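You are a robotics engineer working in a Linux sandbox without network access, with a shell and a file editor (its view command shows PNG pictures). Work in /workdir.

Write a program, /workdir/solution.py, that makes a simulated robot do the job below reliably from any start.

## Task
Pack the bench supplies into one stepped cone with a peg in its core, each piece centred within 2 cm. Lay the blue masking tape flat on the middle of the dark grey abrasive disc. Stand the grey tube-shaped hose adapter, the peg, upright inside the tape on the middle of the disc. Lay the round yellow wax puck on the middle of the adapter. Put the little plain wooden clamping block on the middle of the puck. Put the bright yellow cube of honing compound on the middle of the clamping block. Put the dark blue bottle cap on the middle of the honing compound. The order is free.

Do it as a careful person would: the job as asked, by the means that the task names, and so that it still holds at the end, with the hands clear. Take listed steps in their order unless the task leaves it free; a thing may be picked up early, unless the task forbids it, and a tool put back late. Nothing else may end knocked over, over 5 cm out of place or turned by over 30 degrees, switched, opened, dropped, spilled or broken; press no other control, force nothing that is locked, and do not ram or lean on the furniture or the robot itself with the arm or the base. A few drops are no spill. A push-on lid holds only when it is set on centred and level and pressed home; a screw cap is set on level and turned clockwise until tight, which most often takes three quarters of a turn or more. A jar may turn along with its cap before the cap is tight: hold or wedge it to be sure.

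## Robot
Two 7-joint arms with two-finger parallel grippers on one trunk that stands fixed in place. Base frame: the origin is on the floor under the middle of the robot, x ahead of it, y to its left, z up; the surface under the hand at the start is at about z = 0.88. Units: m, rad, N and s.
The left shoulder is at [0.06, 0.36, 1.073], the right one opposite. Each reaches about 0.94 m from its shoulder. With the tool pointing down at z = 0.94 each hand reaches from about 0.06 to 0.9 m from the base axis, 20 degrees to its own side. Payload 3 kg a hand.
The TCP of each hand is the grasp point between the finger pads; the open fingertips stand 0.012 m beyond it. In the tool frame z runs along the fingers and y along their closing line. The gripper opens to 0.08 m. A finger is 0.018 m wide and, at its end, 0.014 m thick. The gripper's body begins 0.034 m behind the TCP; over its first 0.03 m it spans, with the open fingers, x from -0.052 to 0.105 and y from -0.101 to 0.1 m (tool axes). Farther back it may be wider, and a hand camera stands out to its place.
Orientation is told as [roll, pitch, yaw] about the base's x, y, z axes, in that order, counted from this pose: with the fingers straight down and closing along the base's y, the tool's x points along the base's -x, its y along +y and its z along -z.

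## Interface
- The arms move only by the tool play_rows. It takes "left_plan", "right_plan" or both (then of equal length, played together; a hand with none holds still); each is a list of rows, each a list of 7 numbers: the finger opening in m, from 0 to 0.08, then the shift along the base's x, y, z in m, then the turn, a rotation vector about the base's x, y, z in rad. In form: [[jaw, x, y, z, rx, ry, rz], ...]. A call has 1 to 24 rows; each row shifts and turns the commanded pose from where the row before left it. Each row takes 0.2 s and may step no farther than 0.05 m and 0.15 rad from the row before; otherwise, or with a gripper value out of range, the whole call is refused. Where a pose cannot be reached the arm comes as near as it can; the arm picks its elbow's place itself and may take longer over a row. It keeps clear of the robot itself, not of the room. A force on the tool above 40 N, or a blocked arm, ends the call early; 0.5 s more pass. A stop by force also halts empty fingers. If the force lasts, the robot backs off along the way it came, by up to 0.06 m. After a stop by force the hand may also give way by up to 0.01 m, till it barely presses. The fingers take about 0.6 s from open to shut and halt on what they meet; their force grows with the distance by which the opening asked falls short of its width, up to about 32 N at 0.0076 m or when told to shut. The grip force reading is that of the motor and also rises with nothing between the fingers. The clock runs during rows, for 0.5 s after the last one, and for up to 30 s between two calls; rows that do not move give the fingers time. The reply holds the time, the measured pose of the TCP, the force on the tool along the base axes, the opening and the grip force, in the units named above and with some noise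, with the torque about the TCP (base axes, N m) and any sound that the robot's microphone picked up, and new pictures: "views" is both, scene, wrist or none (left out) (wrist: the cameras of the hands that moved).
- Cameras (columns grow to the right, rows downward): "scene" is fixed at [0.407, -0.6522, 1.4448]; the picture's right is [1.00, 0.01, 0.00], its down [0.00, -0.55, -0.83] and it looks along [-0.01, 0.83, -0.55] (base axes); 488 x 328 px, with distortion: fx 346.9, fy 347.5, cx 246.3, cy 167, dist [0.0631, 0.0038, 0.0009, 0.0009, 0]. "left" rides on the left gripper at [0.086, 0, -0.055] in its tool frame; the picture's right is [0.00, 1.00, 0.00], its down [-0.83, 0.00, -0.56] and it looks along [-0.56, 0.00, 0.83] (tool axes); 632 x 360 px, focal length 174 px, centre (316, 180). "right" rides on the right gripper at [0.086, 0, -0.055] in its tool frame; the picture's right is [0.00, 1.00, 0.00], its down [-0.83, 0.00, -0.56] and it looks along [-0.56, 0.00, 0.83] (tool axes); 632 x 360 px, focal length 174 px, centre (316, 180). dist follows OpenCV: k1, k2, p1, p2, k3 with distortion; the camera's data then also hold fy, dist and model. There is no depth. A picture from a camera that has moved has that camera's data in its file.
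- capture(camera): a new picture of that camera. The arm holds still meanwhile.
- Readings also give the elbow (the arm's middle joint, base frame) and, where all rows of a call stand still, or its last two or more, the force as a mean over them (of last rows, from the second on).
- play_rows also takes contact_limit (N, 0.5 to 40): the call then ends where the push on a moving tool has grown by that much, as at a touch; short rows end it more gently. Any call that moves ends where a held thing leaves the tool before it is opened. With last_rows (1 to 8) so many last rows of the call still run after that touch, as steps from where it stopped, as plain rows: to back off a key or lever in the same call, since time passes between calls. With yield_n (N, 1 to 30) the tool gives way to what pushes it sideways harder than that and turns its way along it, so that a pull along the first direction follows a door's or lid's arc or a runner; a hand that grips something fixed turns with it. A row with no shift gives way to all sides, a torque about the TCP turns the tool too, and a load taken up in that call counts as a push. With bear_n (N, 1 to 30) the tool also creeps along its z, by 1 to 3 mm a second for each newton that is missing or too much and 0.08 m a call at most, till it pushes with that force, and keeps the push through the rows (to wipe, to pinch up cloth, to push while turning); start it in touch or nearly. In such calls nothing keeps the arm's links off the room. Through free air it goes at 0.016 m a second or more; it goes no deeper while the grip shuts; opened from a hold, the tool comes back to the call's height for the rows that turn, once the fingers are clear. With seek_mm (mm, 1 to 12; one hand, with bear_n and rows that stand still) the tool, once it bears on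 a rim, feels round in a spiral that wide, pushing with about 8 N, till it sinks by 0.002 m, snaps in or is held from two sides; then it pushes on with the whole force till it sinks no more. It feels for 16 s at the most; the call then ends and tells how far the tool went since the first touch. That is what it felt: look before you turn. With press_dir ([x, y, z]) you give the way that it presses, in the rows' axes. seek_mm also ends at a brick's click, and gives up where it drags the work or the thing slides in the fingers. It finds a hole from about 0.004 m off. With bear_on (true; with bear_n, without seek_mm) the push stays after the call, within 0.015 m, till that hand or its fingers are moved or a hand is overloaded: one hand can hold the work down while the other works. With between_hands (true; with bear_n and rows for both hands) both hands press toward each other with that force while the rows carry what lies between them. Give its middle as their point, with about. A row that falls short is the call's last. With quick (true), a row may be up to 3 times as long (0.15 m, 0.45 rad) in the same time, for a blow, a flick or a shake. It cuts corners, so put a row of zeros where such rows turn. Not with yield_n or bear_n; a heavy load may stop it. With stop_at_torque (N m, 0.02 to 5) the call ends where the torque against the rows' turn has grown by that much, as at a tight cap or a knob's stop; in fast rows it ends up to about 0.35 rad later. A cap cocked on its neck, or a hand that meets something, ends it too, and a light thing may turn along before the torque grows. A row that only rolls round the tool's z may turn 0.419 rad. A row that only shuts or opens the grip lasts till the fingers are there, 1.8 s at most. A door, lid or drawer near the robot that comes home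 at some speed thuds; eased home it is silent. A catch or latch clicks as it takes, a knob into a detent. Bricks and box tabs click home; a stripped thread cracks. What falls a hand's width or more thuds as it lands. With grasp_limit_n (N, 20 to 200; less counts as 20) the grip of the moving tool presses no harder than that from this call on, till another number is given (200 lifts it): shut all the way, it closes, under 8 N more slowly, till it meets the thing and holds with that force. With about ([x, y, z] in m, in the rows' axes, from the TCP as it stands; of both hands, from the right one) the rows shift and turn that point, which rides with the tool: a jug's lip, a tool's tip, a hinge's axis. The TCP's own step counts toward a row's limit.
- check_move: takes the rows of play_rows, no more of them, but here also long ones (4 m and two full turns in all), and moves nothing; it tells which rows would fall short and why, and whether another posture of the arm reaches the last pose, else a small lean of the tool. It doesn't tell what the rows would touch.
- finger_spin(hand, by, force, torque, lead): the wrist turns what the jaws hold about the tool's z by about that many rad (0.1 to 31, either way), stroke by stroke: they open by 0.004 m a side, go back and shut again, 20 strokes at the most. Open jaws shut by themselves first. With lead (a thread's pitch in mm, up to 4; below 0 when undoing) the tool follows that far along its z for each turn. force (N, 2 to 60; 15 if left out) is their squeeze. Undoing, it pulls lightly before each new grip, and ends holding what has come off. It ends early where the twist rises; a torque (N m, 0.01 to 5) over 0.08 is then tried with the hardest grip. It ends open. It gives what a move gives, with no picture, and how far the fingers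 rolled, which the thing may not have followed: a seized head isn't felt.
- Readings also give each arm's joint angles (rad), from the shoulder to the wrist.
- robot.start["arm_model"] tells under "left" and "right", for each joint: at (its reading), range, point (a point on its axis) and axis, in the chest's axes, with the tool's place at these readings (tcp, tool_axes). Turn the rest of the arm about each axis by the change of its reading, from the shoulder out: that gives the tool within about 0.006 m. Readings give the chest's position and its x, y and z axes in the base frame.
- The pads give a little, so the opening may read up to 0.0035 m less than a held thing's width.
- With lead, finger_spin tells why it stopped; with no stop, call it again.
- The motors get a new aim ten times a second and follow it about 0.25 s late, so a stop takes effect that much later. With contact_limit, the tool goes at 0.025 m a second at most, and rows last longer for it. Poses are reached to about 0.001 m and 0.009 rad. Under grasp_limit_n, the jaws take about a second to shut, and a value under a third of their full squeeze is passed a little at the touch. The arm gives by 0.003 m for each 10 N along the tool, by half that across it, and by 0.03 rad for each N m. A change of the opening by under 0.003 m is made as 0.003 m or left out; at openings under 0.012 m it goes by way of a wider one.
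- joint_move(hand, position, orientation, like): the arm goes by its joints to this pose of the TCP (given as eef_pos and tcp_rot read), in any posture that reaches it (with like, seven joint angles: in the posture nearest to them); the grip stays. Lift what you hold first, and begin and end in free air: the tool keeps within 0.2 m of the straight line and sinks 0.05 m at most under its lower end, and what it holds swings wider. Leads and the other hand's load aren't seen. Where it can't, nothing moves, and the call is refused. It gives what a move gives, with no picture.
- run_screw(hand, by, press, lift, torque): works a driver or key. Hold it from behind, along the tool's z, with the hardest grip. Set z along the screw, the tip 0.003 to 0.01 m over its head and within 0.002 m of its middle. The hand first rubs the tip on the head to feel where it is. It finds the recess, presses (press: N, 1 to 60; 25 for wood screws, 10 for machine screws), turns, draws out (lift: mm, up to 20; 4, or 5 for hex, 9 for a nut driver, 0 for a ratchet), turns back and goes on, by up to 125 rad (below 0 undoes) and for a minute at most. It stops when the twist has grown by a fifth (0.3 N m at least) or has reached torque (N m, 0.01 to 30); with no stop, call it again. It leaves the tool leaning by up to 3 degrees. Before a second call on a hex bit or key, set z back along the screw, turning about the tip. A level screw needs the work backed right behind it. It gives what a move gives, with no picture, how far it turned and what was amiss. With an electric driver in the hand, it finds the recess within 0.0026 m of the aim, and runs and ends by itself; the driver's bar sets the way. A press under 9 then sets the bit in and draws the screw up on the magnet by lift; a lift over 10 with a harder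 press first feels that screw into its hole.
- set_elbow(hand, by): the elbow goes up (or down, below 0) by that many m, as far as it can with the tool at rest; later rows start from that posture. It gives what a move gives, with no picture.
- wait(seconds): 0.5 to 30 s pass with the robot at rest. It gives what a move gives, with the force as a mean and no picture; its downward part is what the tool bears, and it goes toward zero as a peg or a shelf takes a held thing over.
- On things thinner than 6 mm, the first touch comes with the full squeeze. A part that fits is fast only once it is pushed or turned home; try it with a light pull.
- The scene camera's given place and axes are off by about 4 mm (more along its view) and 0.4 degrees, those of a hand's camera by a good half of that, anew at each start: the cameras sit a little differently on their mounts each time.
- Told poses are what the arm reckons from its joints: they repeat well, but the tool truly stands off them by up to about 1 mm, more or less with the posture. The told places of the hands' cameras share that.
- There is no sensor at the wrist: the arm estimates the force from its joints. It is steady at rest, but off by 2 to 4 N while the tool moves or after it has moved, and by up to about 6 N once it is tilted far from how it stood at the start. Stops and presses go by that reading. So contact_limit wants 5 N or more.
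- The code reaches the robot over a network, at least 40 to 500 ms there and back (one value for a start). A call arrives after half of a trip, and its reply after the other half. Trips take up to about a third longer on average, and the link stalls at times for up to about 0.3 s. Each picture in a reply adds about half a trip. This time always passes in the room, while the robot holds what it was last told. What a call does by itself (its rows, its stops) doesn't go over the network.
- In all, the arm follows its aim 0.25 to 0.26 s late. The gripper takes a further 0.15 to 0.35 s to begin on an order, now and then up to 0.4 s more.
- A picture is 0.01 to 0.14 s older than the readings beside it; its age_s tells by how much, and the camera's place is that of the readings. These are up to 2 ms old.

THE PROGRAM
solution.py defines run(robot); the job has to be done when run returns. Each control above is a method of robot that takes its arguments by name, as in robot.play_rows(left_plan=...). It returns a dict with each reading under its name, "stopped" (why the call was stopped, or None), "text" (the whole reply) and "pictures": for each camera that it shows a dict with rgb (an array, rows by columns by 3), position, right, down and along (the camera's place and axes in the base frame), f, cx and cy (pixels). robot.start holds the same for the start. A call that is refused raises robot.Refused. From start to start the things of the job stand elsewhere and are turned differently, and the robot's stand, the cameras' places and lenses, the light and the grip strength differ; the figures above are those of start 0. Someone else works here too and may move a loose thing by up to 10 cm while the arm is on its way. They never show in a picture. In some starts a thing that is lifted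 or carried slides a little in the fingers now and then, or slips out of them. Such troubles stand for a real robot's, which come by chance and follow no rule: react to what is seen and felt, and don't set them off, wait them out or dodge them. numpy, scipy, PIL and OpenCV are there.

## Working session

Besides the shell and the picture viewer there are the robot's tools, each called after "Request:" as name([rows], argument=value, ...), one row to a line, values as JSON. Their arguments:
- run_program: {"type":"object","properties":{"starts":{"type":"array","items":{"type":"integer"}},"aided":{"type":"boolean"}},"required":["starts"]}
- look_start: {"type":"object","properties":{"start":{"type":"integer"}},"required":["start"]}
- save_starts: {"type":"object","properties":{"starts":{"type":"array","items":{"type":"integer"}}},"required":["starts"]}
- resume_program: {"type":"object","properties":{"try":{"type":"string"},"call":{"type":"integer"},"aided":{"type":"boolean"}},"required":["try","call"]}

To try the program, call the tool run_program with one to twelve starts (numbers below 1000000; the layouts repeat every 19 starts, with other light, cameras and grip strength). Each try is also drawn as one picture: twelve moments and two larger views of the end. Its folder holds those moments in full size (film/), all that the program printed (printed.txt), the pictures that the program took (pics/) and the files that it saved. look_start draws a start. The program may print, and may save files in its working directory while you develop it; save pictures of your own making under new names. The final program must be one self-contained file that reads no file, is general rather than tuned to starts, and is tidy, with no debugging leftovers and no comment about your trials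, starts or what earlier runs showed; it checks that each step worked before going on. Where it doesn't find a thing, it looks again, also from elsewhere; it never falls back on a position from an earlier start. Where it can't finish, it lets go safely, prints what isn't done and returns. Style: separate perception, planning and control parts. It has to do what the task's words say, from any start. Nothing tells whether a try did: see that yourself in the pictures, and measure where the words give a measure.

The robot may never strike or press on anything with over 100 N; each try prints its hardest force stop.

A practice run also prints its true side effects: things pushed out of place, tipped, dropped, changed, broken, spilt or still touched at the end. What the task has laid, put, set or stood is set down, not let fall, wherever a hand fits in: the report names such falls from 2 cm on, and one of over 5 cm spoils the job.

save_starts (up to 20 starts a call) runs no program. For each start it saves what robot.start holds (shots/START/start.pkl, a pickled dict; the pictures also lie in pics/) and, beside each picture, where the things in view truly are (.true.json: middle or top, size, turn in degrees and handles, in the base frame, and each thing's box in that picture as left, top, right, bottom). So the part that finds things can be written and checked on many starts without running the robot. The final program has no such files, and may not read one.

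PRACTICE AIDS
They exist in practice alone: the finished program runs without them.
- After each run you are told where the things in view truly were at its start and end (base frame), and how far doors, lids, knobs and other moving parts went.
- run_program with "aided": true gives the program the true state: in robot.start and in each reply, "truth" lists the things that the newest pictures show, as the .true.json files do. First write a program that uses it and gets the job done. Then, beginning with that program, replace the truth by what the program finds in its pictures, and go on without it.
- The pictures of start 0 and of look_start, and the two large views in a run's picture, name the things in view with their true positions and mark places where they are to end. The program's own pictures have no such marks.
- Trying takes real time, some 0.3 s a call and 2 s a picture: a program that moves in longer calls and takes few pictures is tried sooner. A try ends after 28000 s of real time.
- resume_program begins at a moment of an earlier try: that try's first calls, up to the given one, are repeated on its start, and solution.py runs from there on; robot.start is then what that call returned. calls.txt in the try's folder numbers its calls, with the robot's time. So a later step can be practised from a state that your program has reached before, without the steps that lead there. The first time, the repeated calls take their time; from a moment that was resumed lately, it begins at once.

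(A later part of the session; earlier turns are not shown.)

```bash
cd /workdir && cat src/p3_see.py src/p4_search.py
```

```text
# =============================================================================
# Perception
# =============================================================================

class Mount:
    """How a hand camera truly sits against its told place, in its own axes, and its cast."""

    SPREAD = np.array([0.002, 0.002, 0.003, 0.004, 0.004, 0.004])

    def __init__(self):
        self.set(np.zeros(6))
        self.woods = []     # the colour of the bench in the first pictures, taken from high up

    def set(self, error):
        self.error = np.array(error)
        self.offset = Pose(turn(error[3:]), self.error[:3])


class View:
    """One picture of a hand camera."""

    # Edges are told mainly by hue, since shadows and highlights shift those of brightness.
    EDGE_MIX = np.array([[1.0, 0.0, 0.1], [-1.1, -0.9, 0.1], [0.0, 1.0, 0.1]], np.float32)

    def __init__(self, picture, mount, tool, opening):
        self.mount, self.tool = mount, tool
        axes = np.array([picture["right"], picture["down"], picture["along"]], float).T
        self.told = Pose(Rotation.from_matrix(axes).as_matrix(), np.array(picture["position"]))
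        self.focal = np.array([picture["f"], picture.get("fy", picture["f"])])
        self.centre = np.array([picture["cx"], picture["cy"]]) - 0.5
        rgb = cv2.GaussianBlur(np.asarray(picture["rgb"], np.float32), (0, 0), 0.6)
        self.size = np.array(rgb.shape[1::-1])
        self.gripper = [(solid, tool) for solid in finger_solids(opening) + [PALM]]
        self.open_field = self.field_without(self.gripper, 5)
        self.colours = self._against_bench(rgb)
        self.edge_colours = rgb @ self.EDGE_MIX
        self._likeness = {}

    @property
    def camera(self):
        return self.told @ self.mount.offset

    def project(self, points):
        """Pixels and depths of points."""
        local = self.camera.local(points)
        depth = local[..., 2]
        return local[..., :2] / np.maximum(depth, 1e-3)[..., None] * self.focal + self.centre, depth

    def contains(self, pixels, border=0):
        return ((pixels >= border) & (pixels <= self.size - 1 - border)).all(axis=-1)

    def likeness(self, colour):
        if colour not in self._likeness:
            self._likeness[colour] = np.rint(255 * colour(*self.colours)).astype(np.uint8)
        return self._likeness[colour] * np.float32(1 / 255)

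    def field_without(self, bodies, border):
        """Where none of the bodies stands in the picture."""
        mask = np.ones(self.size[::-1], np.uint8)
        for solid, pose in bodies:
            pixels, depth = self.project(pose.apply(solid.corners))
            if depth.min() > 0.002:
                cv2.fillConvexPoly(mask, cv2.convexHull(pixels.round().astype(np.int32)), 0)
        return cv2.erode(mask, np.ones((2 * border + 1,) * 2, np.uint8)) > 0

    def on_bench(self):
        """For each pixel, the point where its line of sight comes down to the bench's level."""
        pixels = np.dstack(np.meshgrid(*map(np.arange, self.size)))
        rays = np.dstack([(pixels - self.centre) / self.focal, np.ones(pixels.shape[:2])])
        rays, eye = rays @ self.camera.axes.T, self.camera.place
        return eye + rays * (BENCH_Z - eye[2]) / np.minimum(rays[..., 2:], -1e-3)

    def _against_bench(self, rgb):
        """The picture's colours, freed of exposure and cast by the bench's wood."""
        logs = np.log(rgb + 6)
        planes = [logs[..., 0] - logs[..., 1], logs[..., 2] - logs[..., 1], logs[..., 1]]
        few = np.dstack(planes)[::3, ::3][self.open_field[::3, ::3]]
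        woods = self.mount.woods
        if len(woods) < 8:
            woods.append(typical(few, np.array([0.16, -0.2, 5.15]), (0.12, 0.125, 0.5)))
        red, blue, light = np.median(woods, axis=0)
        light = typical(few, np.array([red, blue, light]), (0.04, 0.06, 0.45))[2]
        return [plane - np.float32(wood) for plane, wood in zip(planes, (red, blue, light))]


def typical(colours, guess, spread):
    """The median of the colours near a guess; the guess if there are few."""
    near = colours[(np.abs(colours - guess) < spread).all(axis=1)]
    return np.median(near, axis=0) if len(near) > 200 else guess


def sample(image, pixels):
    pixels = np.asarray(pixels, np.float32)
    return cv2.remap(np.asarray(image, np.float32), pixels[..., 0], pixels[..., 1],
                     cv2.INTER_LINEAR, borderMode=cv2.BORDER_REPLICATE)


def along_polygon(points, pixels, spacing):
    """Evenly spaced points on a closed polygon, with its outward normals in the picture."""
    steps = np.roll(pixels, -1, axis=0) - pixels
    lengths = np.linalg.norm(steps, axis=1) + 1e-9
    ends = np.cumsum(lengths)
    count = int(np.clip(ends[-1] / spacing, 20, 70))
    at = (np.arange(count) + 0.5) * ends[-1] / count
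    edge = np.searchsorted(ends, at)
    share = 1 - (ends[edge] - at) / lengths[edge]
    on_edge = points[edge] + share[:, None] * (np.roll(points, -1, axis=0) - points)[edge]
    normals = steps[edge][:, ::-1] * (1, -1) / lengths[edge, None]
    outward = np.sign((normals * (pixels[edge] - pixels.mean(axis=0))).sum())
    return on_edge, normals * outward


def outline(piece, pose, view, others):
    """Points of a piece's outline in its frame, their normals, and the share in sight."""
    eye = view.camera.place
    points, normals = [], []
    for part in piece.parts:
        pixels, depth = view.project(pose.apply(part.corners))
        if depth.min() < 0.015:
            return np.zeros((0, 3)), np.zeros((0, 2)), 0.0
        order = cv2.convexHull(pixels.astype(np.float32), returnPoints=False)[:, 0]
        rim, rim_normals = along_polygon(part.corners[order], pixels[order], 3.0)
        keep = np.ones(len(rim), bool)
        for other in piece.parts:
            if other is not part:
                beyond = rim + 0.1 * (rim - pose.local(eye)) / np.linalg.norm(rim - pose.local(eye))
                keep &= ~other.hides(beyond, pose.local(eye), -1e-4)
        points.append(rim[keep])
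        normals.append(rim_normals[keep])
    if piece.bore and abs(pose.local(eye)[2]) > 0.3 * np.linalg.norm(pose.local(eye)):
        ring = circle(piece.bore, math.copysign(piece.height / 2, pose.local(eye)[2]))
        rim, rim_normals = along_polygon(ring, view.project(pose.apply(ring))[0], 3.0)
        points.append(rim)
        normals.append(-rim_normals)
    points, normals = np.vstack(points), np.vstack(normals)
    seen = in_sight(pose.apply(points), view, others)
    return points[seen], normals[seen], seen.mean()


def in_sight(points, view, others):
    eye = view.camera.place
    pixels, depth = view.project(points)
    seen = view.contains(pixels, 3) & (depth > 0.015)
    for solid, pose in view.gripper + others:
        if seen.any():
            seen[seen] = ~solid.hides(pose.local(points[seen]), pose.local(eye), 0.0015)
    return seen


@dataclass
class Edges:
    """Where a picture shows a piece's edge, across each point of its expected outline."""
    view: View
    points: np.ndarray
    normals: np.ndarray
    pixels: np.ndarray
    weights: np.ndarray
    share: float

    def misses(self, pose):
        return ((self.view.project(pose.apply(self.points))[0] - self.pixels) * self.normals).sum(1)


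def find_edges(piece, pose, view, others, reach):
    """Looks up to `reach` metres to either side of the outline for where its colour ends."""
    points, normals, share = outline(piece, pose, view, others)
    if len(points) < 6:
        return None
    pixels, depth = view.project(pose.apply(points))
    span = float(np.clip(reach * view.focal[0] / depth.mean(), 2.5, 22))
    offsets = np.arange(-math.ceil(span) - 4, math.ceil(span) + 4.1, 0.5)
    lines = pixels[:, None] + offsets[None, :, None] * normals[:, None]
    like = ndimage.uniform_filter1d(sample(view.likeness(piece.colour), lines), 3, axis=1)
    ending = np.clip(np.roll(like, 5, axis=1) - np.roll(like, -5, axis=1), 0, 1)
    if piece.pale:
        light = sample(view.colours[2], lines)
        darkening = ramp(np.roll(light, 3, axis=1) - np.roll(light, -3, axis=1), 0.1, 0.6)
        ending = np.maximum(ending, darkening * np.roll(like, 5, axis=1))
    colours = sample(view.edge_colours, lines)
    steep = np.linalg.norm(np.roll(colours, -1, axis=1) - np.roll(colours, 1, axis=1), axis=2)
    score = ending * np.sqrt(steep) * np.exp(-0.5 * (offsets / span) ** 2) * (abs(offsets) <= span)
    rows = np.arange(len(points))
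    rough = np.clip(score.argmax(axis=1), 4, len(offsets) - 5)
    near = rough[:, None] + np.arange(-3, 4)
    pull = steep[rows[:, None], near]
    pull = np.clip(pull - 0.6 * pull.max(axis=1, keepdims=True), 0, None) + 1e-6
    found = (offsets[near] * pull).sum(axis=1) / pull.sum(axis=1)
    weights = ramp(ending[rows, rough], 0.15, 0.6) * (score.max(axis=1) > 0)
    return Edges(view, points, normals, pixels + found[:, None] * normals, weights, share)


@dataclass
class Sighting:
    pose: Pose
    match: float    # share of the outline in sight on which the pictures show its edge
    fill: float     # how much its face has its colour
    share: float    # share of the outline in sight in the best picture

    @property
    def quality(self):
        return self.match * ramp(self.fill, 0.0, 0.7) * ramp(self.share, 0.05, 0.3)


UNSEEN = Sighting(None, 0.0, 0.0, 0.0)


def best_of(sightings):
    return max(sightings, key=lambda sighting: sighting.quality, default=UNSEEN)


def freedom(slide, rise=0.0, yaw=0.0, lean=0.0):
    """The spread of a pose along and about the base's axes."""
    return np.diag([slide, slide, rise, lean, lean, yaw])


def on_level(piece, pose):
    """The spread of a piece that only slides and turns on what it rests on."""
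    return freedom(0.02, yaw=0.0 if piece.round and abs(pose.axes[2, 2]) > 0.9 else 0.4)


def in_fingers(tool):
    """The spread of a piece that may have slid between the pads."""
    x, y, z = tool.axes.T
    spread = np.zeros((6, 6))
    spread[:3, :3] = np.c_[0.004 * x, 0.001 * y, 0.005 * z]
    spread[3:, 3:] = np.c_[0.01 * x, 0.08 * y, 0.02 * z]
    return spread


def fit(piece, start, views, spread, others=(), reaches=(0.012, 0.008, 0.004, 0.003)):
    """Shifts and turns a piece from a first guess till its outline lies on the pictures' edges.

    The columns of `spread` are the likely ways of change, as shift and turn.
    """
    others, amounts, pose = list(others), np.zeros(6), start
    for reach in reaches:
        edges = [e for v in views if (e := find_edges(piece, pose, v, others, reach))]
        for blur in (4.0, 2.0, 1.0):
            normal, gradient = np.eye(6), -amounts
            for edge in edges:
                misses, slopes = edge.misses(pose), edge_slopes(edge, pose) @ spread
                scale = max(0.7, blur * 100 * reach)
                weights = edge.weights / (1 + (misses / scale) ** 2) ** 2
                normal = normal + slopes.T @ (slopes * weights[:, None])
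                gradient = gradient - slopes.T @ (misses * weights)
            amounts = amounts + np.linalg.solve(normal, gradient)
            change = spread @ amounts
            pose = Pose(turn(change[3:]) @ start.axes, start.place + change[:3])
    return judge(piece, pose, views, others)


def edge_slopes(edge, pose):
    """How the outline moves across itself, in pixels, as the piece shifts and turns."""
    camera, arms = edge.view.camera, edge.points @ pose.axes.T
    local = camera.local(arms + pose.place)
    across = edge.normals * edge.view.focal / local[:, 2:]
    by_shift = np.c_[across, -(across * local[:, :2]).sum(1) / local[:, 2]] @ camera.axes.T
    return np.c_[by_shift, np.cross(arms, by_shift)]


def judge(piece, pose, views, others=()):
    """How well the pictures bear out a pose."""
    hits, total, coloured, probed, share = 0.0, 0, 0.0, 0, 0.0
    for view in views:
        edge = find_edges(piece, pose, view, list(others), 0.004)
        if edge is None:
            continue
        rim = pose.apply(edge.points)
        slack = 0.9 + 0.0008 * view.focal[0] / view.project(rim)[1].mean()
        hits += (edge.weights * ramp(np.abs(edge.misses(pose)), 1.5 * slack, 0.7 * slack)).sum()
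        total += len(rim)
        share = max(share, edge.share)
        outward = edge.normals @ view.camera.axes[:, :2].T
        face = rim - np.array([0.003, 0.006, 0.009])[:, None, None] * outward
        bare = in_sight(face.reshape(-1, 3), view, list(others)).reshape(face.shape[:2])
        coloured += sample(view.likeness(piece.colour), view.project(face)[0])[bare].sum()
        probed += bare.sum()
    return Sighting(pose, hits / max(total, 1), float(coloured + 2) / (probed + 4), share)


def contrast(piece, pose, views, others):
    """The share of an outline that lies on a sharp edge of any colours, as even glare leaves it."""
    sharp = []
    for view in views:
        points, normals, _ = outline(piece, pose, view, others)
        if len(points):
            pixels = view.project(pose.apply(points))[0]
            colours = sample(view.edge_colours,
                             pixels[:, None] + np.arange(-7, 8)[:, None] * normals[:, None])
            steep = np.linalg.norm(colours[:, 2:] - colours[:, :-2], axis=2)
            needed = np.maximum(0.8 * steep.max(axis=1), 2.5 * np.median(steep, axis=1))
            sharp.extend(steep[:, 4:9].max(axis=1) > np.maximum(needed, 2.0))
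    return sum(sharp) / (len(sharp) + 1)


def calibrate(mounts, views, poses):
    """Refines the cameras' mounts and the places of the pieces on the bench together."""
    pieces = list(poses)

    def unpack(values):
        for k, mount in enumerate(mounts):
            mount.set(values[6 * k:6 * k + 6] * Mount.SPREAD)
        changes = values[6 * len(mounts):].reshape(-1, 3) * (0.01, 0.01, 0.3)
        return {piece: Pose(turn(UP * yaw) @ poses[piece].axes, poses[piece].place + (x, y, 0))
                for piece, (x, y, yaw) in zip(pieces, changes)}

    def misses(values, edges):
        moved = unpack(values)
        return np.concatenate([3 * values] + [e.weights * e.misses(moved[p]) for p, e in edges])

    values = np.concatenate([m.error / Mount.SPREAD for m in mounts] + [np.zeros(3 * len(pieces))])
    for reach in (0.008, 0.004):
        moved = unpack(values)
        edges = [(piece, edge) for piece in pieces for view in views
                 if (edge := find_edges(piece, moved[piece], view, solids(moved, piece), reach))
                 and edge.weights.mean() > 0.5]
        values = least_squares(misses, values, args=(edges,), loss="soft_l1", f_scale=0.7,
                               max_nfev=12).x
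    return unpack(values)


def solids(poses, leave_out=None):
    """The bodies of the pieces whose poses are known."""
    return [(part, pose) for piece, pose in poses.items() if piece is not leave_out
            for part in piece.parts]


class Chart:
    """A grid over the bench."""

    CELL = 0.005
    ORIGIN = np.array([0.15, -0.9])
    SHAPE = (181, 361)
< truncated lines 336-354 >
        span = np.arange(-math.ceil(outer / cls.CELL), math.ceil(outer / cls.CELL) + 1)
        radii = np.hypot(span[:, None], span) * cls.CELL
        kernel = ((radii >= inner) & (radii <= outer)).astype(np.float32)
        return cv2.filter2D(image, -1, kernel / kernel.sum(), borderType=cv2.BORDER_CONSTANT)

    @classmethod
    def seen_from(cls, view, image, field, z):
        """A picture laid on the grid at a height, and how much each cell counts in it."""
        pixels, depth = view.project(np.dstack([cls.XY, np.full(cls.SHAPE, z)]))
        pixels = np.clip(pixels, -9, 9999)
        counts = sample(field, pixels) * view.contains(pixels) * (depth > 0.03)
        return sample(image, pixels), (counts * ramp(depth, 0.8, 0.4)).astype(np.float32)


def field_for(piece, view, known):
    """Where the picture may show a piece: not on a known one, unless in another colour than its."""
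    field = view.open_field
    for other, pose in known.items():
        stands_out = view.likeness(piece.colour) > view.likeness(other.colour) + 0.2
        field = field & (view.field_without(solids({other: pose}), 0) | stands_out)
    return field


def colour_votes(views, fields, colour, z):
    """For each cell at a height: how many pictures show a colour there, and how many see it."""
    votes, voters = 0.0, 0.0
    for view, field in zip(views, fields):
        like, counts = Chart.seen_from(view, view.likeness(colour), field, z)
        votes, voters = votes + like * counts, voters + counts
    return votes, voters


def chart_bench(views):
    """How far inside the bench's edge each cell lies; below zero outside."""
    votes, voters = colour_votes(views, [view.open_field for view in views], like_bench, BENCH_Z)
    patches = ndimage.label(ndimage.binary_opening(votes > 0.6 * voters + 0.1, Chart.disk(0.01)))[0]
    largest = patches == 1 + np.argmax(np.bincount(patches.ravel(), minlength=2)[1:])
    top = np.zeros(Chart.SHAPE, np.uint8)
    if largest.any():
        cv2.fillConvexPoly(top, cv2.convexHull(cv2.findNonZero(largest.astype(np.uint8))), 1)
    return (ndimage.distance_transform_edt(top) - ndimage.distance_transform_edt(1 - top)) * Chart.CELL


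def texture_agreement(views, fields, z):
    """How well the pictures' textures coincide when they are laid on the grid at a height."""
    def blur(image, cells):
        return cv2.GaussianBlur(image, (0, 0), cells)

    total = own = weight = own_weight = 0.0
    for view, field in zip(views, fields):
        light, counts = Chart.seen_from(view, blur(view.colours[2], 0.8), field, z)
        grain = light - blur(light * counts, 1.5) / (blur(counts, 1.5) + 1e-4)
        grain *= counts / np.sqrt(blur(grain ** 2 * counts, 2) / (blur(counts, 2) + 1e-4) + 1.5e-4)
        total, own = total + grain, own + grain ** 2
        weight, own_weight = weight + counts, own_weight + counts ** 2
    return blur(total ** 2 - own, 2) / (blur(weight ** 2 - own_weight, 2) + 0.5)


def chart_clutter(views, poses, inland):
    """The heights of all things but the pieces; 0 where the bench is bare.

    What hides the bench's wood from every side gives an upper bound, which is
    lowered where the pictures' textures show a surface under it.
    """
    fields = [view.open_field & view.field_without(solids(poses), 2)
              & (inland[Chart.cells(view.on_bench())] > 0.005) for view in views]
    bound, surface, agreed = np.zeros((3,) + Chart.SHAPE, np.float32)
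    standing = inland > 0.015
    for piece, pose in poses.items():
        standing &= Chart.widened(footprint(piece, pose), 0.01) == 0
    for z in BENCH_Z + np.arange(0.005, 0.16, 0.005):
        votes, voters = colour_votes(views, fields, like_bench, z)
        if z > BENCH_Z + 0.032:
            standing &= Chart.widened(bound, 0.005) > z - 0.012
        solid = standing & (voters > 0.3) & (votes < np.minimum(0.35 * voters, 1.6))
        solid = ndimage.binary_opening(solid, np.ones((2, 2)))
        bound[solid] = z + 0.003
        agreement = texture_agreement(views, fields, z) * solid
        surface[agreement > np.maximum(agreed, 0.3)] = z + 0.006
        agreed = np.maximum(agreed, agreement)
    nearby = Chart.widened(surface, 0.04)
    lowered = np.minimum(bound, np.maximum(nearby, BENCH_Z + 0.4 * (bound - BENCH_Z)))
    return np.where(nearby > 0, lowered, bound)


def footprint(piece, pose):
    """A chart with the height of a piece's top wherever it covers the bench."""
    heights = np.zeros(Chart.SHAPE, np.float32)
    cells = np.c_[Chart.cells(pose.apply(piece.corners))[::-1]].astype(np.int32)
    return cv2.fillConvexPoly(heights, cv2.convexHull(cells), float(piece.top(pose)))


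def likely_places(piece, views, known, inland, level_sets, count):
    """Points at which the pictures agree on a patch of the piece's colour and size.

    The colour has to show at all heights of a set of levels.
    """
    fields = [field_for(piece, view, known) for view in views]
    found = []
    for levels in level_sets:
        shares = [colour_votes(views, fields, piece.colour, z) for z in levels]
        colour = np.min([votes / (voters + 0.3) for votes, voters in shares], axis=0)
        around = Chart.ring_mean(colour, piece.radius + 0.008, piece.radius + 0.022)
        score = Chart.ring_mean(colour, piece.bore, 0.85 * piece.radius + 0.002) - around
        if piece.bore:
            score -= 0.5 * Chart.ring_mean(colour, 0, 0.6 * piece.bore)
        peaks = (score == Chart.widened(score, 0.02)) & (score > 0.08) & (inland > 0)
        found += [(value, np.r_[xy, np.mean(levels)])
                  for value, xy in zip(score[peaks], Chart.XY[peaks])]
    places = []
    for _, place in sorted(found, key=lambda item: -item[0]):
        if all(np.linalg.norm(place - other) > 0.025 for other in places):
            places.append(place)
    return places[:count]


def nearest_views(views, place, count):
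    """The pictures that show a place from closest by."""
    def shows(view):
        return np.linalg.norm(view.camera.place - place) < 0.55 and in_sight(place[None], view, [])[0]
    return sorted(filter(shows, views), key=lambda v: np.linalg.norm(v.camera.place - place))[:count]


def ways_to_rest(piece, ups):
    """The turns of a piece with one of the directions up, but for those that look alike."""
    for up in ups:
        if piece.round and abs(up[2]) == 1:
            count = 1
        else:
            count = 12 if piece in (ADAPTER, COMPOUND) else 6
        for step in range(count):
            yield turn(UP * step * math.pi / 6) @ upright(up)


def rough_fits(piece, guesses, views, others, spread=None):
    """Fits from each guess in two of the pictures, the best first."""
    fits = [fit(piece, guess, views[:2], on_level(piece, guess) if spread is None else spread,
                others, (0.014, 0.007)) for guess in guesses]
    return sorted(fits, key=lambda sighting: -sighting.quality)


def fit_on_bench(piece, place, ups, views, others):
    guesses = [piece.resting(axes, place, BENCH_Z) for axes in ways_to_rest(piece, ups)]
    return best_of(fit(piece, rough.pose, views, on_level(piece, rough.pose), others)
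                   for rough in rough_fits(piece, guesses, views, others)[:4])


def find_standing(piece, views, known, inland):
    """The best sighting of a piece that stands on the bench the right way up."""
    levels = BENCH_Z + piece.height * np.array([0.9] if piece.bore else [0.2, 0.8])
    return best_of(
        fit_on_bench(piece, place, piece.ups[:1], nearest_views(views, place, 5), solids(known))
        for place in likely_places(piece, views, known, inland, [levels], 6))


def find_fallen(piece, views, known, inland):
    """The best sighting of a piece however it lies, on the bench or on other things."""
    ups = piece.ups[:1] + piece.spare_ups + piece.lying_ups
    level_sets = [[z] for z in BENCH_Z + np.arange(0.01, 0.2, 0.012)]
    loose, others = freedom(0.015, 0.015, 0.4, 0.3), solids(known)
    flat, propped = [find_standing(piece, views, known, inland)], []
    for place in likely_places(piece, views, known, inland, level_sets, 6):
        near = nearest_views(views, place, 5)
        if place[2] < BENCH_Z + 0.06:
            flat.append(fit_on_bench(piece, place, ups, near, others))
        if len(near) > 1 and best_of(flat).quality < 0.93:
            guesses = [Pose(axes, place) for axes in ways_to_rest(piece, ups)]
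            for rough in rough_fits(piece, guesses, near, others, loose)[:3]:
                propped.append(fit(piece, fit(piece, rough.pose, near, loose, others).pose,
                                   near, loose, others))
    flat = best_of(flat)
    propped = best_of(s for s in propped if piece.foot(s.pose) > BENCH_Z - 0.004)
    return propped if propped.quality > flat.quality + 0.06 else flat


class Verdict(Enum):
    SEEN = "the pictures bear its pose out"
    HIDDEN = "too little of it would be in sight"
    DOUBTFUL = "its colour is there, but its outline does not fit"
    GONE = "other colours show in its place"


class Scene:
    """What is known of the bench and of where the pieces are."""

    SURE = 0.6          # the quality at which a piece is taken to be where it was
    FOUND = 0.7         # at which a missing piece is taken to be found
    CERTAIN = 0.85      # at which it is found far from where its colour still shows

    def __init__(self):
        self.poses = {}
        self.inland = np.full(Chart.SHAPE, 1.0)
        self.clutter = np.zeros(Chart.SHAPE, np.float32)

    def find_all(self, views, mounts):
        """Finds the bench and the pieces that stand on it, and sets the cameras right by them."""
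        self.inland = chart_bench(views)
        sightings = {piece: find_standing(piece, views, {}, self.inland) for piece in PIECES}
        self.poses = calibrate(mounts, views, {piece: sighting.pose for piece, sighting
                                               in sightings.items() if sighting.quality > 0.4})
        self.inland = chart_bench(views)
        self.poses = {piece: self.poses[piece] for piece in list(self.poses)
                      if self.confirm(piece, views) is Verdict.SEEN}
        self.chart(views)

    def chart(self, views):
        self.clutter = chart_clutter(views, self.poses, self.inland)

    def confirm(self, piece, views, held=()):
        """Checks a piece's pose in the pictures that show it best, and refines it."""
        pose, others = self.poses[piece], solids(self.poses, piece) + list(held)
        views = [view for view in views if np.linalg.norm(view.camera.place - pose.place) < 0.45
                 and apart(view.camera.place, pose.place) < view.camera.place[2] - BENCH_Z + 0.06]
        views = sorted(views, key=lambda view: -outline(piece, pose, view, others)[2])[:5]
        if not views or outline(piece, pose, views[0], others)[2] < 0.3:
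            return Verdict.HIDDEN
        sighting = fit(piece, pose, views, on_level(piece, pose), others)
        if sighting.quality >= self.SURE:
            self.poses[piece] = sighting.pose
            return Verdict.SEEN
        if contrast(piece, pose, views, others) > 0.65:
            return Verdict.SEEN
        return Verdict.GONE if judge(piece, pose, views, others).fill < 0.25 else Verdict.DOUBTFUL

    def check(self, views, pieces, held=()):
        """Gives verdicts on some pieces and forgets those that are gone.

        A piece that is seen on the stack vouches for the one that bears it.
        """
        verdicts = {}
        for piece in reversed([piece for piece in pieces if piece in self.poses]):
            verdict = self.confirm(piece, views, held)
            if any(seen is Verdict.SEEN and SUPPORT.get(upper) is piece and self.bears(piece, upper)
                   for upper, seen in verdicts.items()):
                verdict = Verdict.SEEN
            if verdict is Verdict.GONE:
                del self.poses[piece]
            verdicts[piece] = verdict
        return verdicts

    def others(self, piece):
        return {other: pose for other, pose in self.poses.items() if other is not piece}

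    def bears(self, lower, upper):
        return (apart(self.poses[lower].place, self.poses[upper].place) < 0.02
                and abs(upper.foot(self.poses[upper]) - lower.top(self.poses[lower])) < 0.005)

    def missing(self):
        return [piece for piece in PIECES if piece not in self.poses]

    def update(self, views):
        """Checks the pieces in pictures from several sides and seeks those not borne out.

        Gives the places that are worth a closer look for the pieces still missing.
        """
        verdicts, hints = self.check(views, PIECES), []
        for piece in self.missing():
            sighting = find_fallen(piece, views, self.poses, self.inland)
            if sighting.quality >= self.FOUND:
                self.poses[piece] = sighting.pose
            elif sighting.quality > 0.1:
                hints.append((piece, sighting.pose.place))
        for piece, verdict in verdicts.items():
            if verdict is Verdict.DOUBTFUL and self.confirm(piece, views) is not Verdict.SEEN:
                self.settle_doubt(piece, views)
        return hints

    def settle_doubt(self, piece, views):
        """Finds a piece anew, or forgets it, unless the pictures half bear its pose out."""
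        pose, others = self.poses[piece], self.others(piece)
        sighting = find_fallen(piece, views, others, self.inland)
        if sighting.quality >= self.CERTAIN or (
                sighting.quality >= self.FOUND and apart(sighting.pose.place, pose.place) < 0.06):
            self.poses[piece] = sighting.pose
        elif judge(piece, pose, nearest_views(views, pose.place, 5), solids(others)).quality < 0.35:
            del self.poses[piece]

    def piece_heights(self, leave_out=()):
        heights = np.zeros(Chart.SHAPE, np.float32)
        for piece, pose in self.poses.items():
            if piece not in leave_out:
                heights = np.maximum(heights, footprint(piece, pose))
        return heights


class Load:
    """A piece in the fingers. Its slides are measured against a picture taken at the grip."""

    def __init__(self, piece, pose, view):
        self.piece, self.origin = piece, pose
        self.in_tool = view.tool.inverse() @ pose
        self.seen = view.tool.inverse() @ fit(piece, pose, [view], in_fingers(view.tool)).pose

    def watch(self, view):
        """Takes note of a slide; tells whether there was one."""
        guesses = [(view.tool @ self.seen).shifted(-UP * sink) for sink in (0.0, 0.008, 0.016)]
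        sighting = best_of(fit(self.piece, guess, [view], in_fingers(view.tool)) for guess in guesses)
        if sighting.quality < 0.5 or sighting.pose.is_near(guesses[0], 0.0025, 0.09):
            return False
        seen = view.tool.inverse() @ sighting.pose
        self.in_tool = seen @ self.seen.inverse() @ self.in_tool
        self.seen = seen
        return True
```

```bash
cd /workdir && cat src/p5_plan.py
```

```text
# =============================================================================
# Planning
# =============================================================================

def bearing(hand, place):
    return math.atan2(place[1] - SHOULDERS[hand][1], place[0] - SHOULDERS[hand][0])


def twist(hand, tool):
    """The tool's yaw against the arm's direction, counted the way the wrist can turn."""
    x = upright(-tool.axes[:, 2]) @ tool.axes[:, 0]
    return (math.atan2(-x[1], -x[0]) - bearing(hand, tool.place) + 2.35) % (2 * math.pi) - 2.35


def wrist_place(hand, tool):
    along = tool.axes[:, 2]
    flange = tool.place - 0.207 * along
    out = flange - SHOULDERS[hand]
    return flange - 0.088 * unit(out - (out @ along) * along)


def strain(hand, tool):
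    """How awkward a pose is for an arm; infinite where it is out of reach."""
    span = np.linalg.norm(wrist_place(hand, tool) - SHOULDERS[hand])
    turned, lean = twist(hand, tool), angle_between(tool.axes[:, 2], -UP)
    if not (0.215 < span < 0.712 and -1.9 < turned < 3.4 and lean < 1.1):
        return math.inf
    return (2 * abs(span - 0.45) + 2 * ramp(span, 0.25, 0.215) + 2 * ramp(span, 0.68, 0.712)
            + 0.3 * abs(turned) + ramp(turned, -1.5, -1.9) + ramp(turned, 2.0, 3.4) + 3 * lean)


def body_points(hand, tool):
    """Points on the hand's body and under the wrist and forearm, in the base frame."""
    wrist = wrist_place(hand, tool)
    back = unit((SHOULDERS[hand] - wrist) * (1, 1, 0))
    forearm = patch((-0.04, 0.16), (-0.08, 0.08), -0.065, 0.04) @ [back, np.cross(UP, back), UP]
    return np.vstack([tool.apply(BODY_POINTS), wrist + forearm])


class Relief:
    """Tells how far points keep from the things of a height chart."""

    MARGINS = np.array([0.0, 0.005, 0.01, 0.015, 0.02, 0.03])

    def __init__(self, heights):
        self.layers = np.dstack([Chart.widened(heights, margin) for margin in self.MARGINS])
        self.sideways = np.r_[-1.0, self.MARGINS[:-1]]

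    def gap(self, points):
        return np.maximum(points[:, 2:] - self.layers[Chart.cells(points)], self.sideways).min()


class Surroundings:
    """All that is in the way, but for the pieces that are left out."""

    def __init__(self, scene, *leave_out):
        pieces = scene.piece_heights(leave_out)
        self.inland, self.heights = scene.inland, np.maximum(pieces, scene.clutter)
        self.pieces, self.clutter = Relief(pieces), Relief(scene.clutter)
        self.hazard = np.maximum(ramp(scene.inland, 0.1, 0.02),
                                 Chart.widened(scene.clutter, 0.03) > 0)

    def tightness(self, hand, tool, opening):
        """A cost for how near the hand comes to things; infinite where it would hit them."""
        fingers, body = tool.apply(finger_points(opening)), body_points(hand, tool)
        finger_gap, body_gap = self.pieces.gap(fingers), self.pieces.gap(body)
        finger_room, body_room = self.clutter.gap(fingers), self.clutter.gap(body)
        over_bench = body[:, 2].min() - BENCH_Z
        if min(finger_gap, body_gap - 0.004, over_bench - 0.004, body_room + 0.012,
               finger_room + 0.012) < 0:
            return math.inf
        return (3 * ramp(min(finger_gap, finger_room), 0.015, 0.0) + 2 * (finger_gap < 0.001)
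                + 5 * ramp(body_gap, 0.02, 0.004) + ramp(over_bench, 0.015, 0.004)
                + 2 * ramp(body_room, 0.015, 0.0) + 8 * ramp(body_room, 0.0, -0.012)
                + 12 * ramp(finger_room, 0.001, -0.012))

    def free_spots(self, piece, near, stack):
        """Some bare places of the bench, well away from the stack and the edge."""
        room = ndimage.distance_transform_edt(self.heights == 0) * Chart.CELL
        free = ((room > piece.radius + 0.035) & (self.inland > piece.radius + 0.04)
                & (np.linalg.norm(Chart.XY - stack[:2], axis=2) > 0.19) & (Chart.XY[..., 0] < 0.75))
        spots = []
        for xy in sorted(Chart.XY[free], key=lambda xy: apart(xy, near)):
            if len(spots) < 5 and all(apart(xy, spot) > 0.1 for spot in spots):
                spots.append(np.r_[xy, BENCH_Z])
        return spots


@dataclass
class Move:
    """One way to take a piece and to set it down."""
    piece: Piece
    hand: str
    width: float
    in_tool: Pose       # the piece in the tool's frame
    goal: Pose          # the piece where it is set down
    cost: float
    floor: float = BENCH_Z + 0.012      # the lowest level at which it is carried

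    @property
    def opening(self):
        return min(self.width + 0.018, FULL_OPENING)

    def tool_at(self, pose):
        return pose @ self.in_tool.inverse()

    def rest(self, place):
        """The piece's pose after it is let go at a place."""
        return self.piece.resting(self.piece.settled(self.goal.axes), place,
                                  self.piece.foot(self.goal))

    def drawn_back(self, tool):
        """The tool's pose with the fingertips clear of the piece."""
        behind = -self.in_tool.apply(self.piece.corners)[:, 2].min()
        return tool.shifted(-tool.axes[:, 2] * (behind + FINGER_TIP + 0.018))


def pinch_lines(piece, pose):
    """The pinches whose closing line lies about level, each with its middle and that line."""
    frames = [pose]
    if piece.round:
        axis = pose.axes[:, 2]
        level = unit(np.cross(axis, UP)) if abs(axis[2]) < 0.999 else pose.axes[:, 1]
        axes = np.c_[np.cross(level, axis), level, axis]
        frames = [Pose(axes @ turn(UP * step * math.pi / 12), pose.place) for step in range(24)]
    for frame in frames:
        for pinch in piece.pinches:
            line = frame.axes @ pinch.line
            if abs(line[2]) < 0.6:
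                for sign in (1,) if piece.round else (1, -1):
                    yield pinch, frame.apply(np.array(pinch.middle)), sign * line


def rightings(piece, pose, ups):
    """Turns that make one of the directions point up, with their costs.

    A wide turn may stop a little short, from where the piece settles by itself.
    """
    for up in ups:
        cost = 0.0 if up in piece.ups else 10.0
        full = turn_between(np.eye(3), upright(pose.axes @ up))
        yield turn(full), cost
        if np.linalg.norm(full) > 1.0:
            yield turn(full - 0.25 * unit(full)), cost + 8.0


def grips(piece, pose, turns):
    """Tool poses that hold a piece, with fingertips that stay over its foot at both ends."""
    for pinch, middle, line in pinch_lines(piece, pose):
        down = unit(line * line[2] - UP)
        for lean in np.radians([0, -15, 15, -30, 30, -42, 42, -54, 54]):
            along = turn(line * lean) @ down
            axes = np.c_[np.cross(line, along), line, along]
            corners = pose.apply(piece.corners) - middle
            tips = finger_points(pinch.width) @ axes.T
            for righting, cost in turns:
                ups = (UP, righting[2])
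                if max(along @ up for up in ups) > -0.45:
                    continue
                back = max(0.0, 0.004 - PALM_DEPTH - (corners @ along).min(),
                           *(((corners @ up).min() + 0.0015 - (tips @ up).min()) / -(along @ up)
                             for up in ups))
                for lift in (back, back + 0.008):
                    if lift < 0.0145:
                        yield (Pose(axes, middle - lift * along), pinch.width, righting,
                               pinch.cost + cost + 550 * (lift - back) + 60 * back + 3 * abs(line[2]))


def plan_moves(piece, pose, ups, spots, surroundings):
    """The ways to set a piece on one of the spots with one of the directions up, the best first."""
    picks = []
    for tool, width, righting, cost in grips(piece, pose, list(rightings(piece, pose, ups))):
        for hand in HANDS:
            move = Move(piece, hand, width, tool.inverse() @ pose, pose, cost + strain(hand, tool))
            if move.cost < math.inf and strain(hand, move.drawn_back(tool)) < math.inf:
                move.cost += surroundings.tightness(hand, tool, move.opening)
                lean = angle_between(righting @ tool.axes[:, 2], -UP)
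                picks.append((move.cost + 3 * lean, move, righting))
    moves = []
    for cost, move, righting in sorted(picks, key=lambda pick: pick[0]):
        if cost == math.inf or len(moves) > 150 * len(spots):
            break
        passing = surroundings.tightness(move.hand, move.drawn_back(move.tool_at(pose)), move.opening)
        for spot in spots:
            for yaw in np.arange(-5, 7) * math.pi / 6:
                goal = piece.resting(turn(UP * yaw) @ righting @ pose.axes, spot, spot[2])
                tool = move.tool_at(goal)
                cost = (move.cost + passing + strain(move.hand, tool) + 0.2 * abs(yaw)
                        + 3 * apart(spot, pose.place))
                if cost < math.inf:
                    cost += surroundings.tightness(move.hand, tool, move.opening)
                if cost < math.inf:
                    moves.append(replace(move, goal=goal, cost=cost))
    return sorted(moves, key=lambda move: move.cost)


def leading_on(moves, goal, surroundings):
    """Those moves after which the piece can be set on its goal the right way up."""
    verdicts = []
    for move in moves:
        piece, rest = move.piece, move.rest(move.goal.place)
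        known = [works for pose, works in verdicts if pose.is_near(rest, 0.01, 0.1)]
        if not known and len(verdicts) < 12:
            known = [bool(plan_moves(piece, rest, piece.ups, [goal], surroundings))]
            verdicts.append((rest, known[0]))
        if known and known[0]:
            yield move


def plan_first_halves(piece, pose, goal, surroundings):
    """The ways to set a piece down so that a second grip can stack it, the best first.

    One with flat sides may lie on the stack meanwhile, where the hand has room to lean.
    """
    places = [surroundings.free_spots(piece, pose.place, goal)] + ([] if piece.round else [[goal]])
    ways = [leading_on(plan_moves(piece, pose, [up], spots, surroundings), goal, surroundings)
            for up in piece.rest_ups for spots in places]
    return heapq.merge(*ways, key=lambda move: move.cost)


def times_met(hand, grip, earlier):
    """How many of some earlier hands' grips are much the same as this one."""
    return sum(hand == other and grip.is_near(tool, 0.006, 0.2) for other, tool in earlier)


def sweep(hand, start, end, via, spacing):
    """Tool poses from one pose to another by way of a point, turning as the wrist can."""
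    yaws = [bearing(hand, tool.place) + twist(hand, tool) for tool in (start, end)]
    leans = [turn_between(tool_axes(yaw), tool.axes) for yaw, tool in zip(yaws, (start, end))]
    corners = np.array([start.place, via, end.place])
    marks = np.cumsum([0.0, apart(start.place, via) + 1e-6, apart(via, end.place) + 1e-6])
    angle = abs(yaws[1] - yaws[0]) + np.linalg.norm(leans[1] - leans[0])
    count = math.ceil(max(marks[-1] / spacing, angle / 0.13))
    return [Pose(turn(leans[0] + share * (leans[1] - leans[0]))
                 @ tool_axes(yaws[0] + share * (yaws[1] - yaws[0])),
                 np.array([np.interp(share * marks[-1], marks, corners[:, k]) for k in range(3)]))
            for share in np.linspace(0, 1, count + 1)]


def detours(start, end):
    """Points between two places that a path may go by, the straight way first."""
    aside = np.cross(UP, unit((end - start) * (1, 1, 0)))
    yield (start + end) / 2
    if apart(start, end) > 0.06:
        for offset in (0.04, -0.04, 0.08, -0.08, 0.13, -0.13, 0.2, -0.2):
            for share in (0.5, 0.25, 0.75):
                yield start + share * (end - start) + offset * aside


def lifted_path(hand, tools, points, ceiling, keep_low):
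    """The tool poses at heights where the hand and the points in its frame clear a chart."""
    heights = []
    for tool in tools:
        cloud = np.vstack([body_points(hand, tool), tool.apply(points)])
        lift = (ceiling[Chart.cells(cloud)] - cloud[:, 2]).max()
        heights.append(tool.place[2] + (lift if keep_low else max(lift, 0.0)))
    heights = ndimage.grey_closing(ndimage.maximum_filter1d(heights, 3), 7, mode="nearest")
    path = [tool.shifted(UP * (z - tool.place[2])) for tool, z in zip(tools, heights)]
    return path if all(strain(hand, tool) < math.inf for tool in path[1:]) else None


def plan_travel(hand, start, end, opening, surroundings):
    """A path of the empty hand, well above all things, that ends over or at a pose."""
    floor = BENCH_Z + (0.11 if apart(start.place, end.place) > 0.03 else 0.02)
    ceiling = np.maximum(Chart.widened(surroundings.heights, 0.02) + 0.03, floor)
    for via in detours(start.place, end.place):
        tools = sweep(hand, start, end, via, 0.035)
        if path := lifted_path(hand, tools, finger_points(opening), ceiling, False):
            return path
    return None


def plan_carry(move, start, end, surroundings):
    """A path of the loaded hand that ends over a pose.

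    It keeps low and over bare bench, where a piece that slips does least harm.
    """
    piece, hand = move.piece, move.hand
    spokes = np.vstack([piece.corners * (share, share, 1) for share in (1.0, 0.6, 0.2)])
    points = np.vstack([finger_points(move.width), move.in_tool.apply(spokes)])
    ceiling = np.maximum(Chart.widened(surroundings.heights, 0.015) + 0.02, move.floor)
    best, least = None, math.inf
    for via in detours(start.place, end.place):
        if path := lifted_path(hand, sweep(hand, start, end, via, 0.02), points, ceiling, True):
            poses = [tool @ move.in_tool for tool in path]
            cost = sum(apart(a.place, b.place) * (1 + 25 * (piece.foot(b) - BENCH_Z))
                       * (1 + 2 * surroundings.hazard[Chart.cells(b.place)])
                       for a, b in zip(poses, poses[1:]))
            if cost < least:
                best, least = path, cost
    return best


def first_leg(path):
    """The part of a carrying path up to its climb, after which the load is looked at."""
    heights = np.array([tool.place[2] for tool in path])
    climb = np.flatnonzero(heights < heights.min() + 0.01)[-1]
    return path[:min(climb, 12) + 1] if 2 < climb and (climb < len(path) - 1 or climb > 14) else path


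def survey_poses(hand, attempt):
    """Poses from which a hand sees its half of the bench; other ones at each attempt."""
    side = math.copysign(1, SHOULDERS[hand][1])
    ahead, out = ((0.0, 0.0), (-0.05, 0.06), (-0.03, -0.07), (-0.02, 0.16))[attempt]
    return [Pose(tool_axes(side * yaw, pitch), np.array([x + ahead, side * (y + out), z]))
            for x, y, z, yaw, pitch in (
                (0.42, 0.47, 1.17, 0.0, 0.25), (0.64, 0.45, 1.14, 0.0, 0.45),
                (0.72, 0.28, 1.12, -1.5, 0.0), (0.50, 0.25, 1.12, -1.5, 0.0),
                (0.42, 0.10, 1.17, 0.0, 0.25), (0.62, 0.10, 1.14, 0.0, 0.45),
                (0.72, 0.15, 1.12, 1.3, 0.0), (0.50, 0.20, 1.12, 1.3, 0.0))]


def poses_around(hand, place, height):
    """Those poses within reach from which the hand's camera sees a place from all sides."""
    poses = []
    for turned in (-1.55, -0.15, 1.3, 2.7):
        axes = tool_axes(bearing(hand, place) + turned)
        poses.append(Pose(axes, np.r_[place[:2], height] + 0.04 * axes[:, 0]))
    return [tool for tool in poses if strain(hand, tool) < math.inf]


def rest_pose(hand):
    return Pose(tool_axes(), np.array([0.32, math.copysign(0.57, SHOULDERS[hand][1]), 1.1]))


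def stack_spot(piece, poses):
    """Where a piece's underside belongs: on the last piece's middle, drawn toward the disc's."""
    support, last = SUPPORT[piece], poses[PIECES[PIECES.index(piece) - 1]].place[:2]
    pull = np.clip((poses[DISC].place[:2] - last) / 2, -0.0015, 0.0015)
    return np.r_[last + pull, support.top(poses[support])]


def sits_right(piece, poses, tolerance):
    """Whether a piece stands level on the middle of its support."""
    support = SUPPORT[piece]
    if not all(needed in poses for needed in (piece, support, DISC)):
        return False
    pose = poses[piece]
    return (apart(pose.place, poses[support].place) <= tolerance
            and apart(pose.place, poses[DISC].place) <= 0.017
            and abs(piece.foot(pose) - support.top(poses[support])) < 0.005
            and piece.tilt(pose) < 0.1)


def in_the_way(piece, poses):
    """The topmost piece that has to go before this one can be stacked, or None."""
    at_goal = piece.resting(np.eye(3), stack_spot(piece, poses), stack_spot(piece, poses)[2])
    later = [other for other in PIECES[PIECES.index(piece) + 1:] if other in poses]
    blocking = []
    for other in later:
        covers = footprint(other, poses[other])
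        lying_on = (covers[footprint(piece, poses[piece]) > 0] > 0).sum() > 4 and (
            poses[other].place[2] > poses[piece].place[2] + 0.006)
        if lying_on or (covers[footprint(piece, at_goal) > 0] > piece.foot(at_goal)).any():
            blocking.append(other)
    return max(blocking, key=lambda other: other.top(poses[other]), default=None)
```

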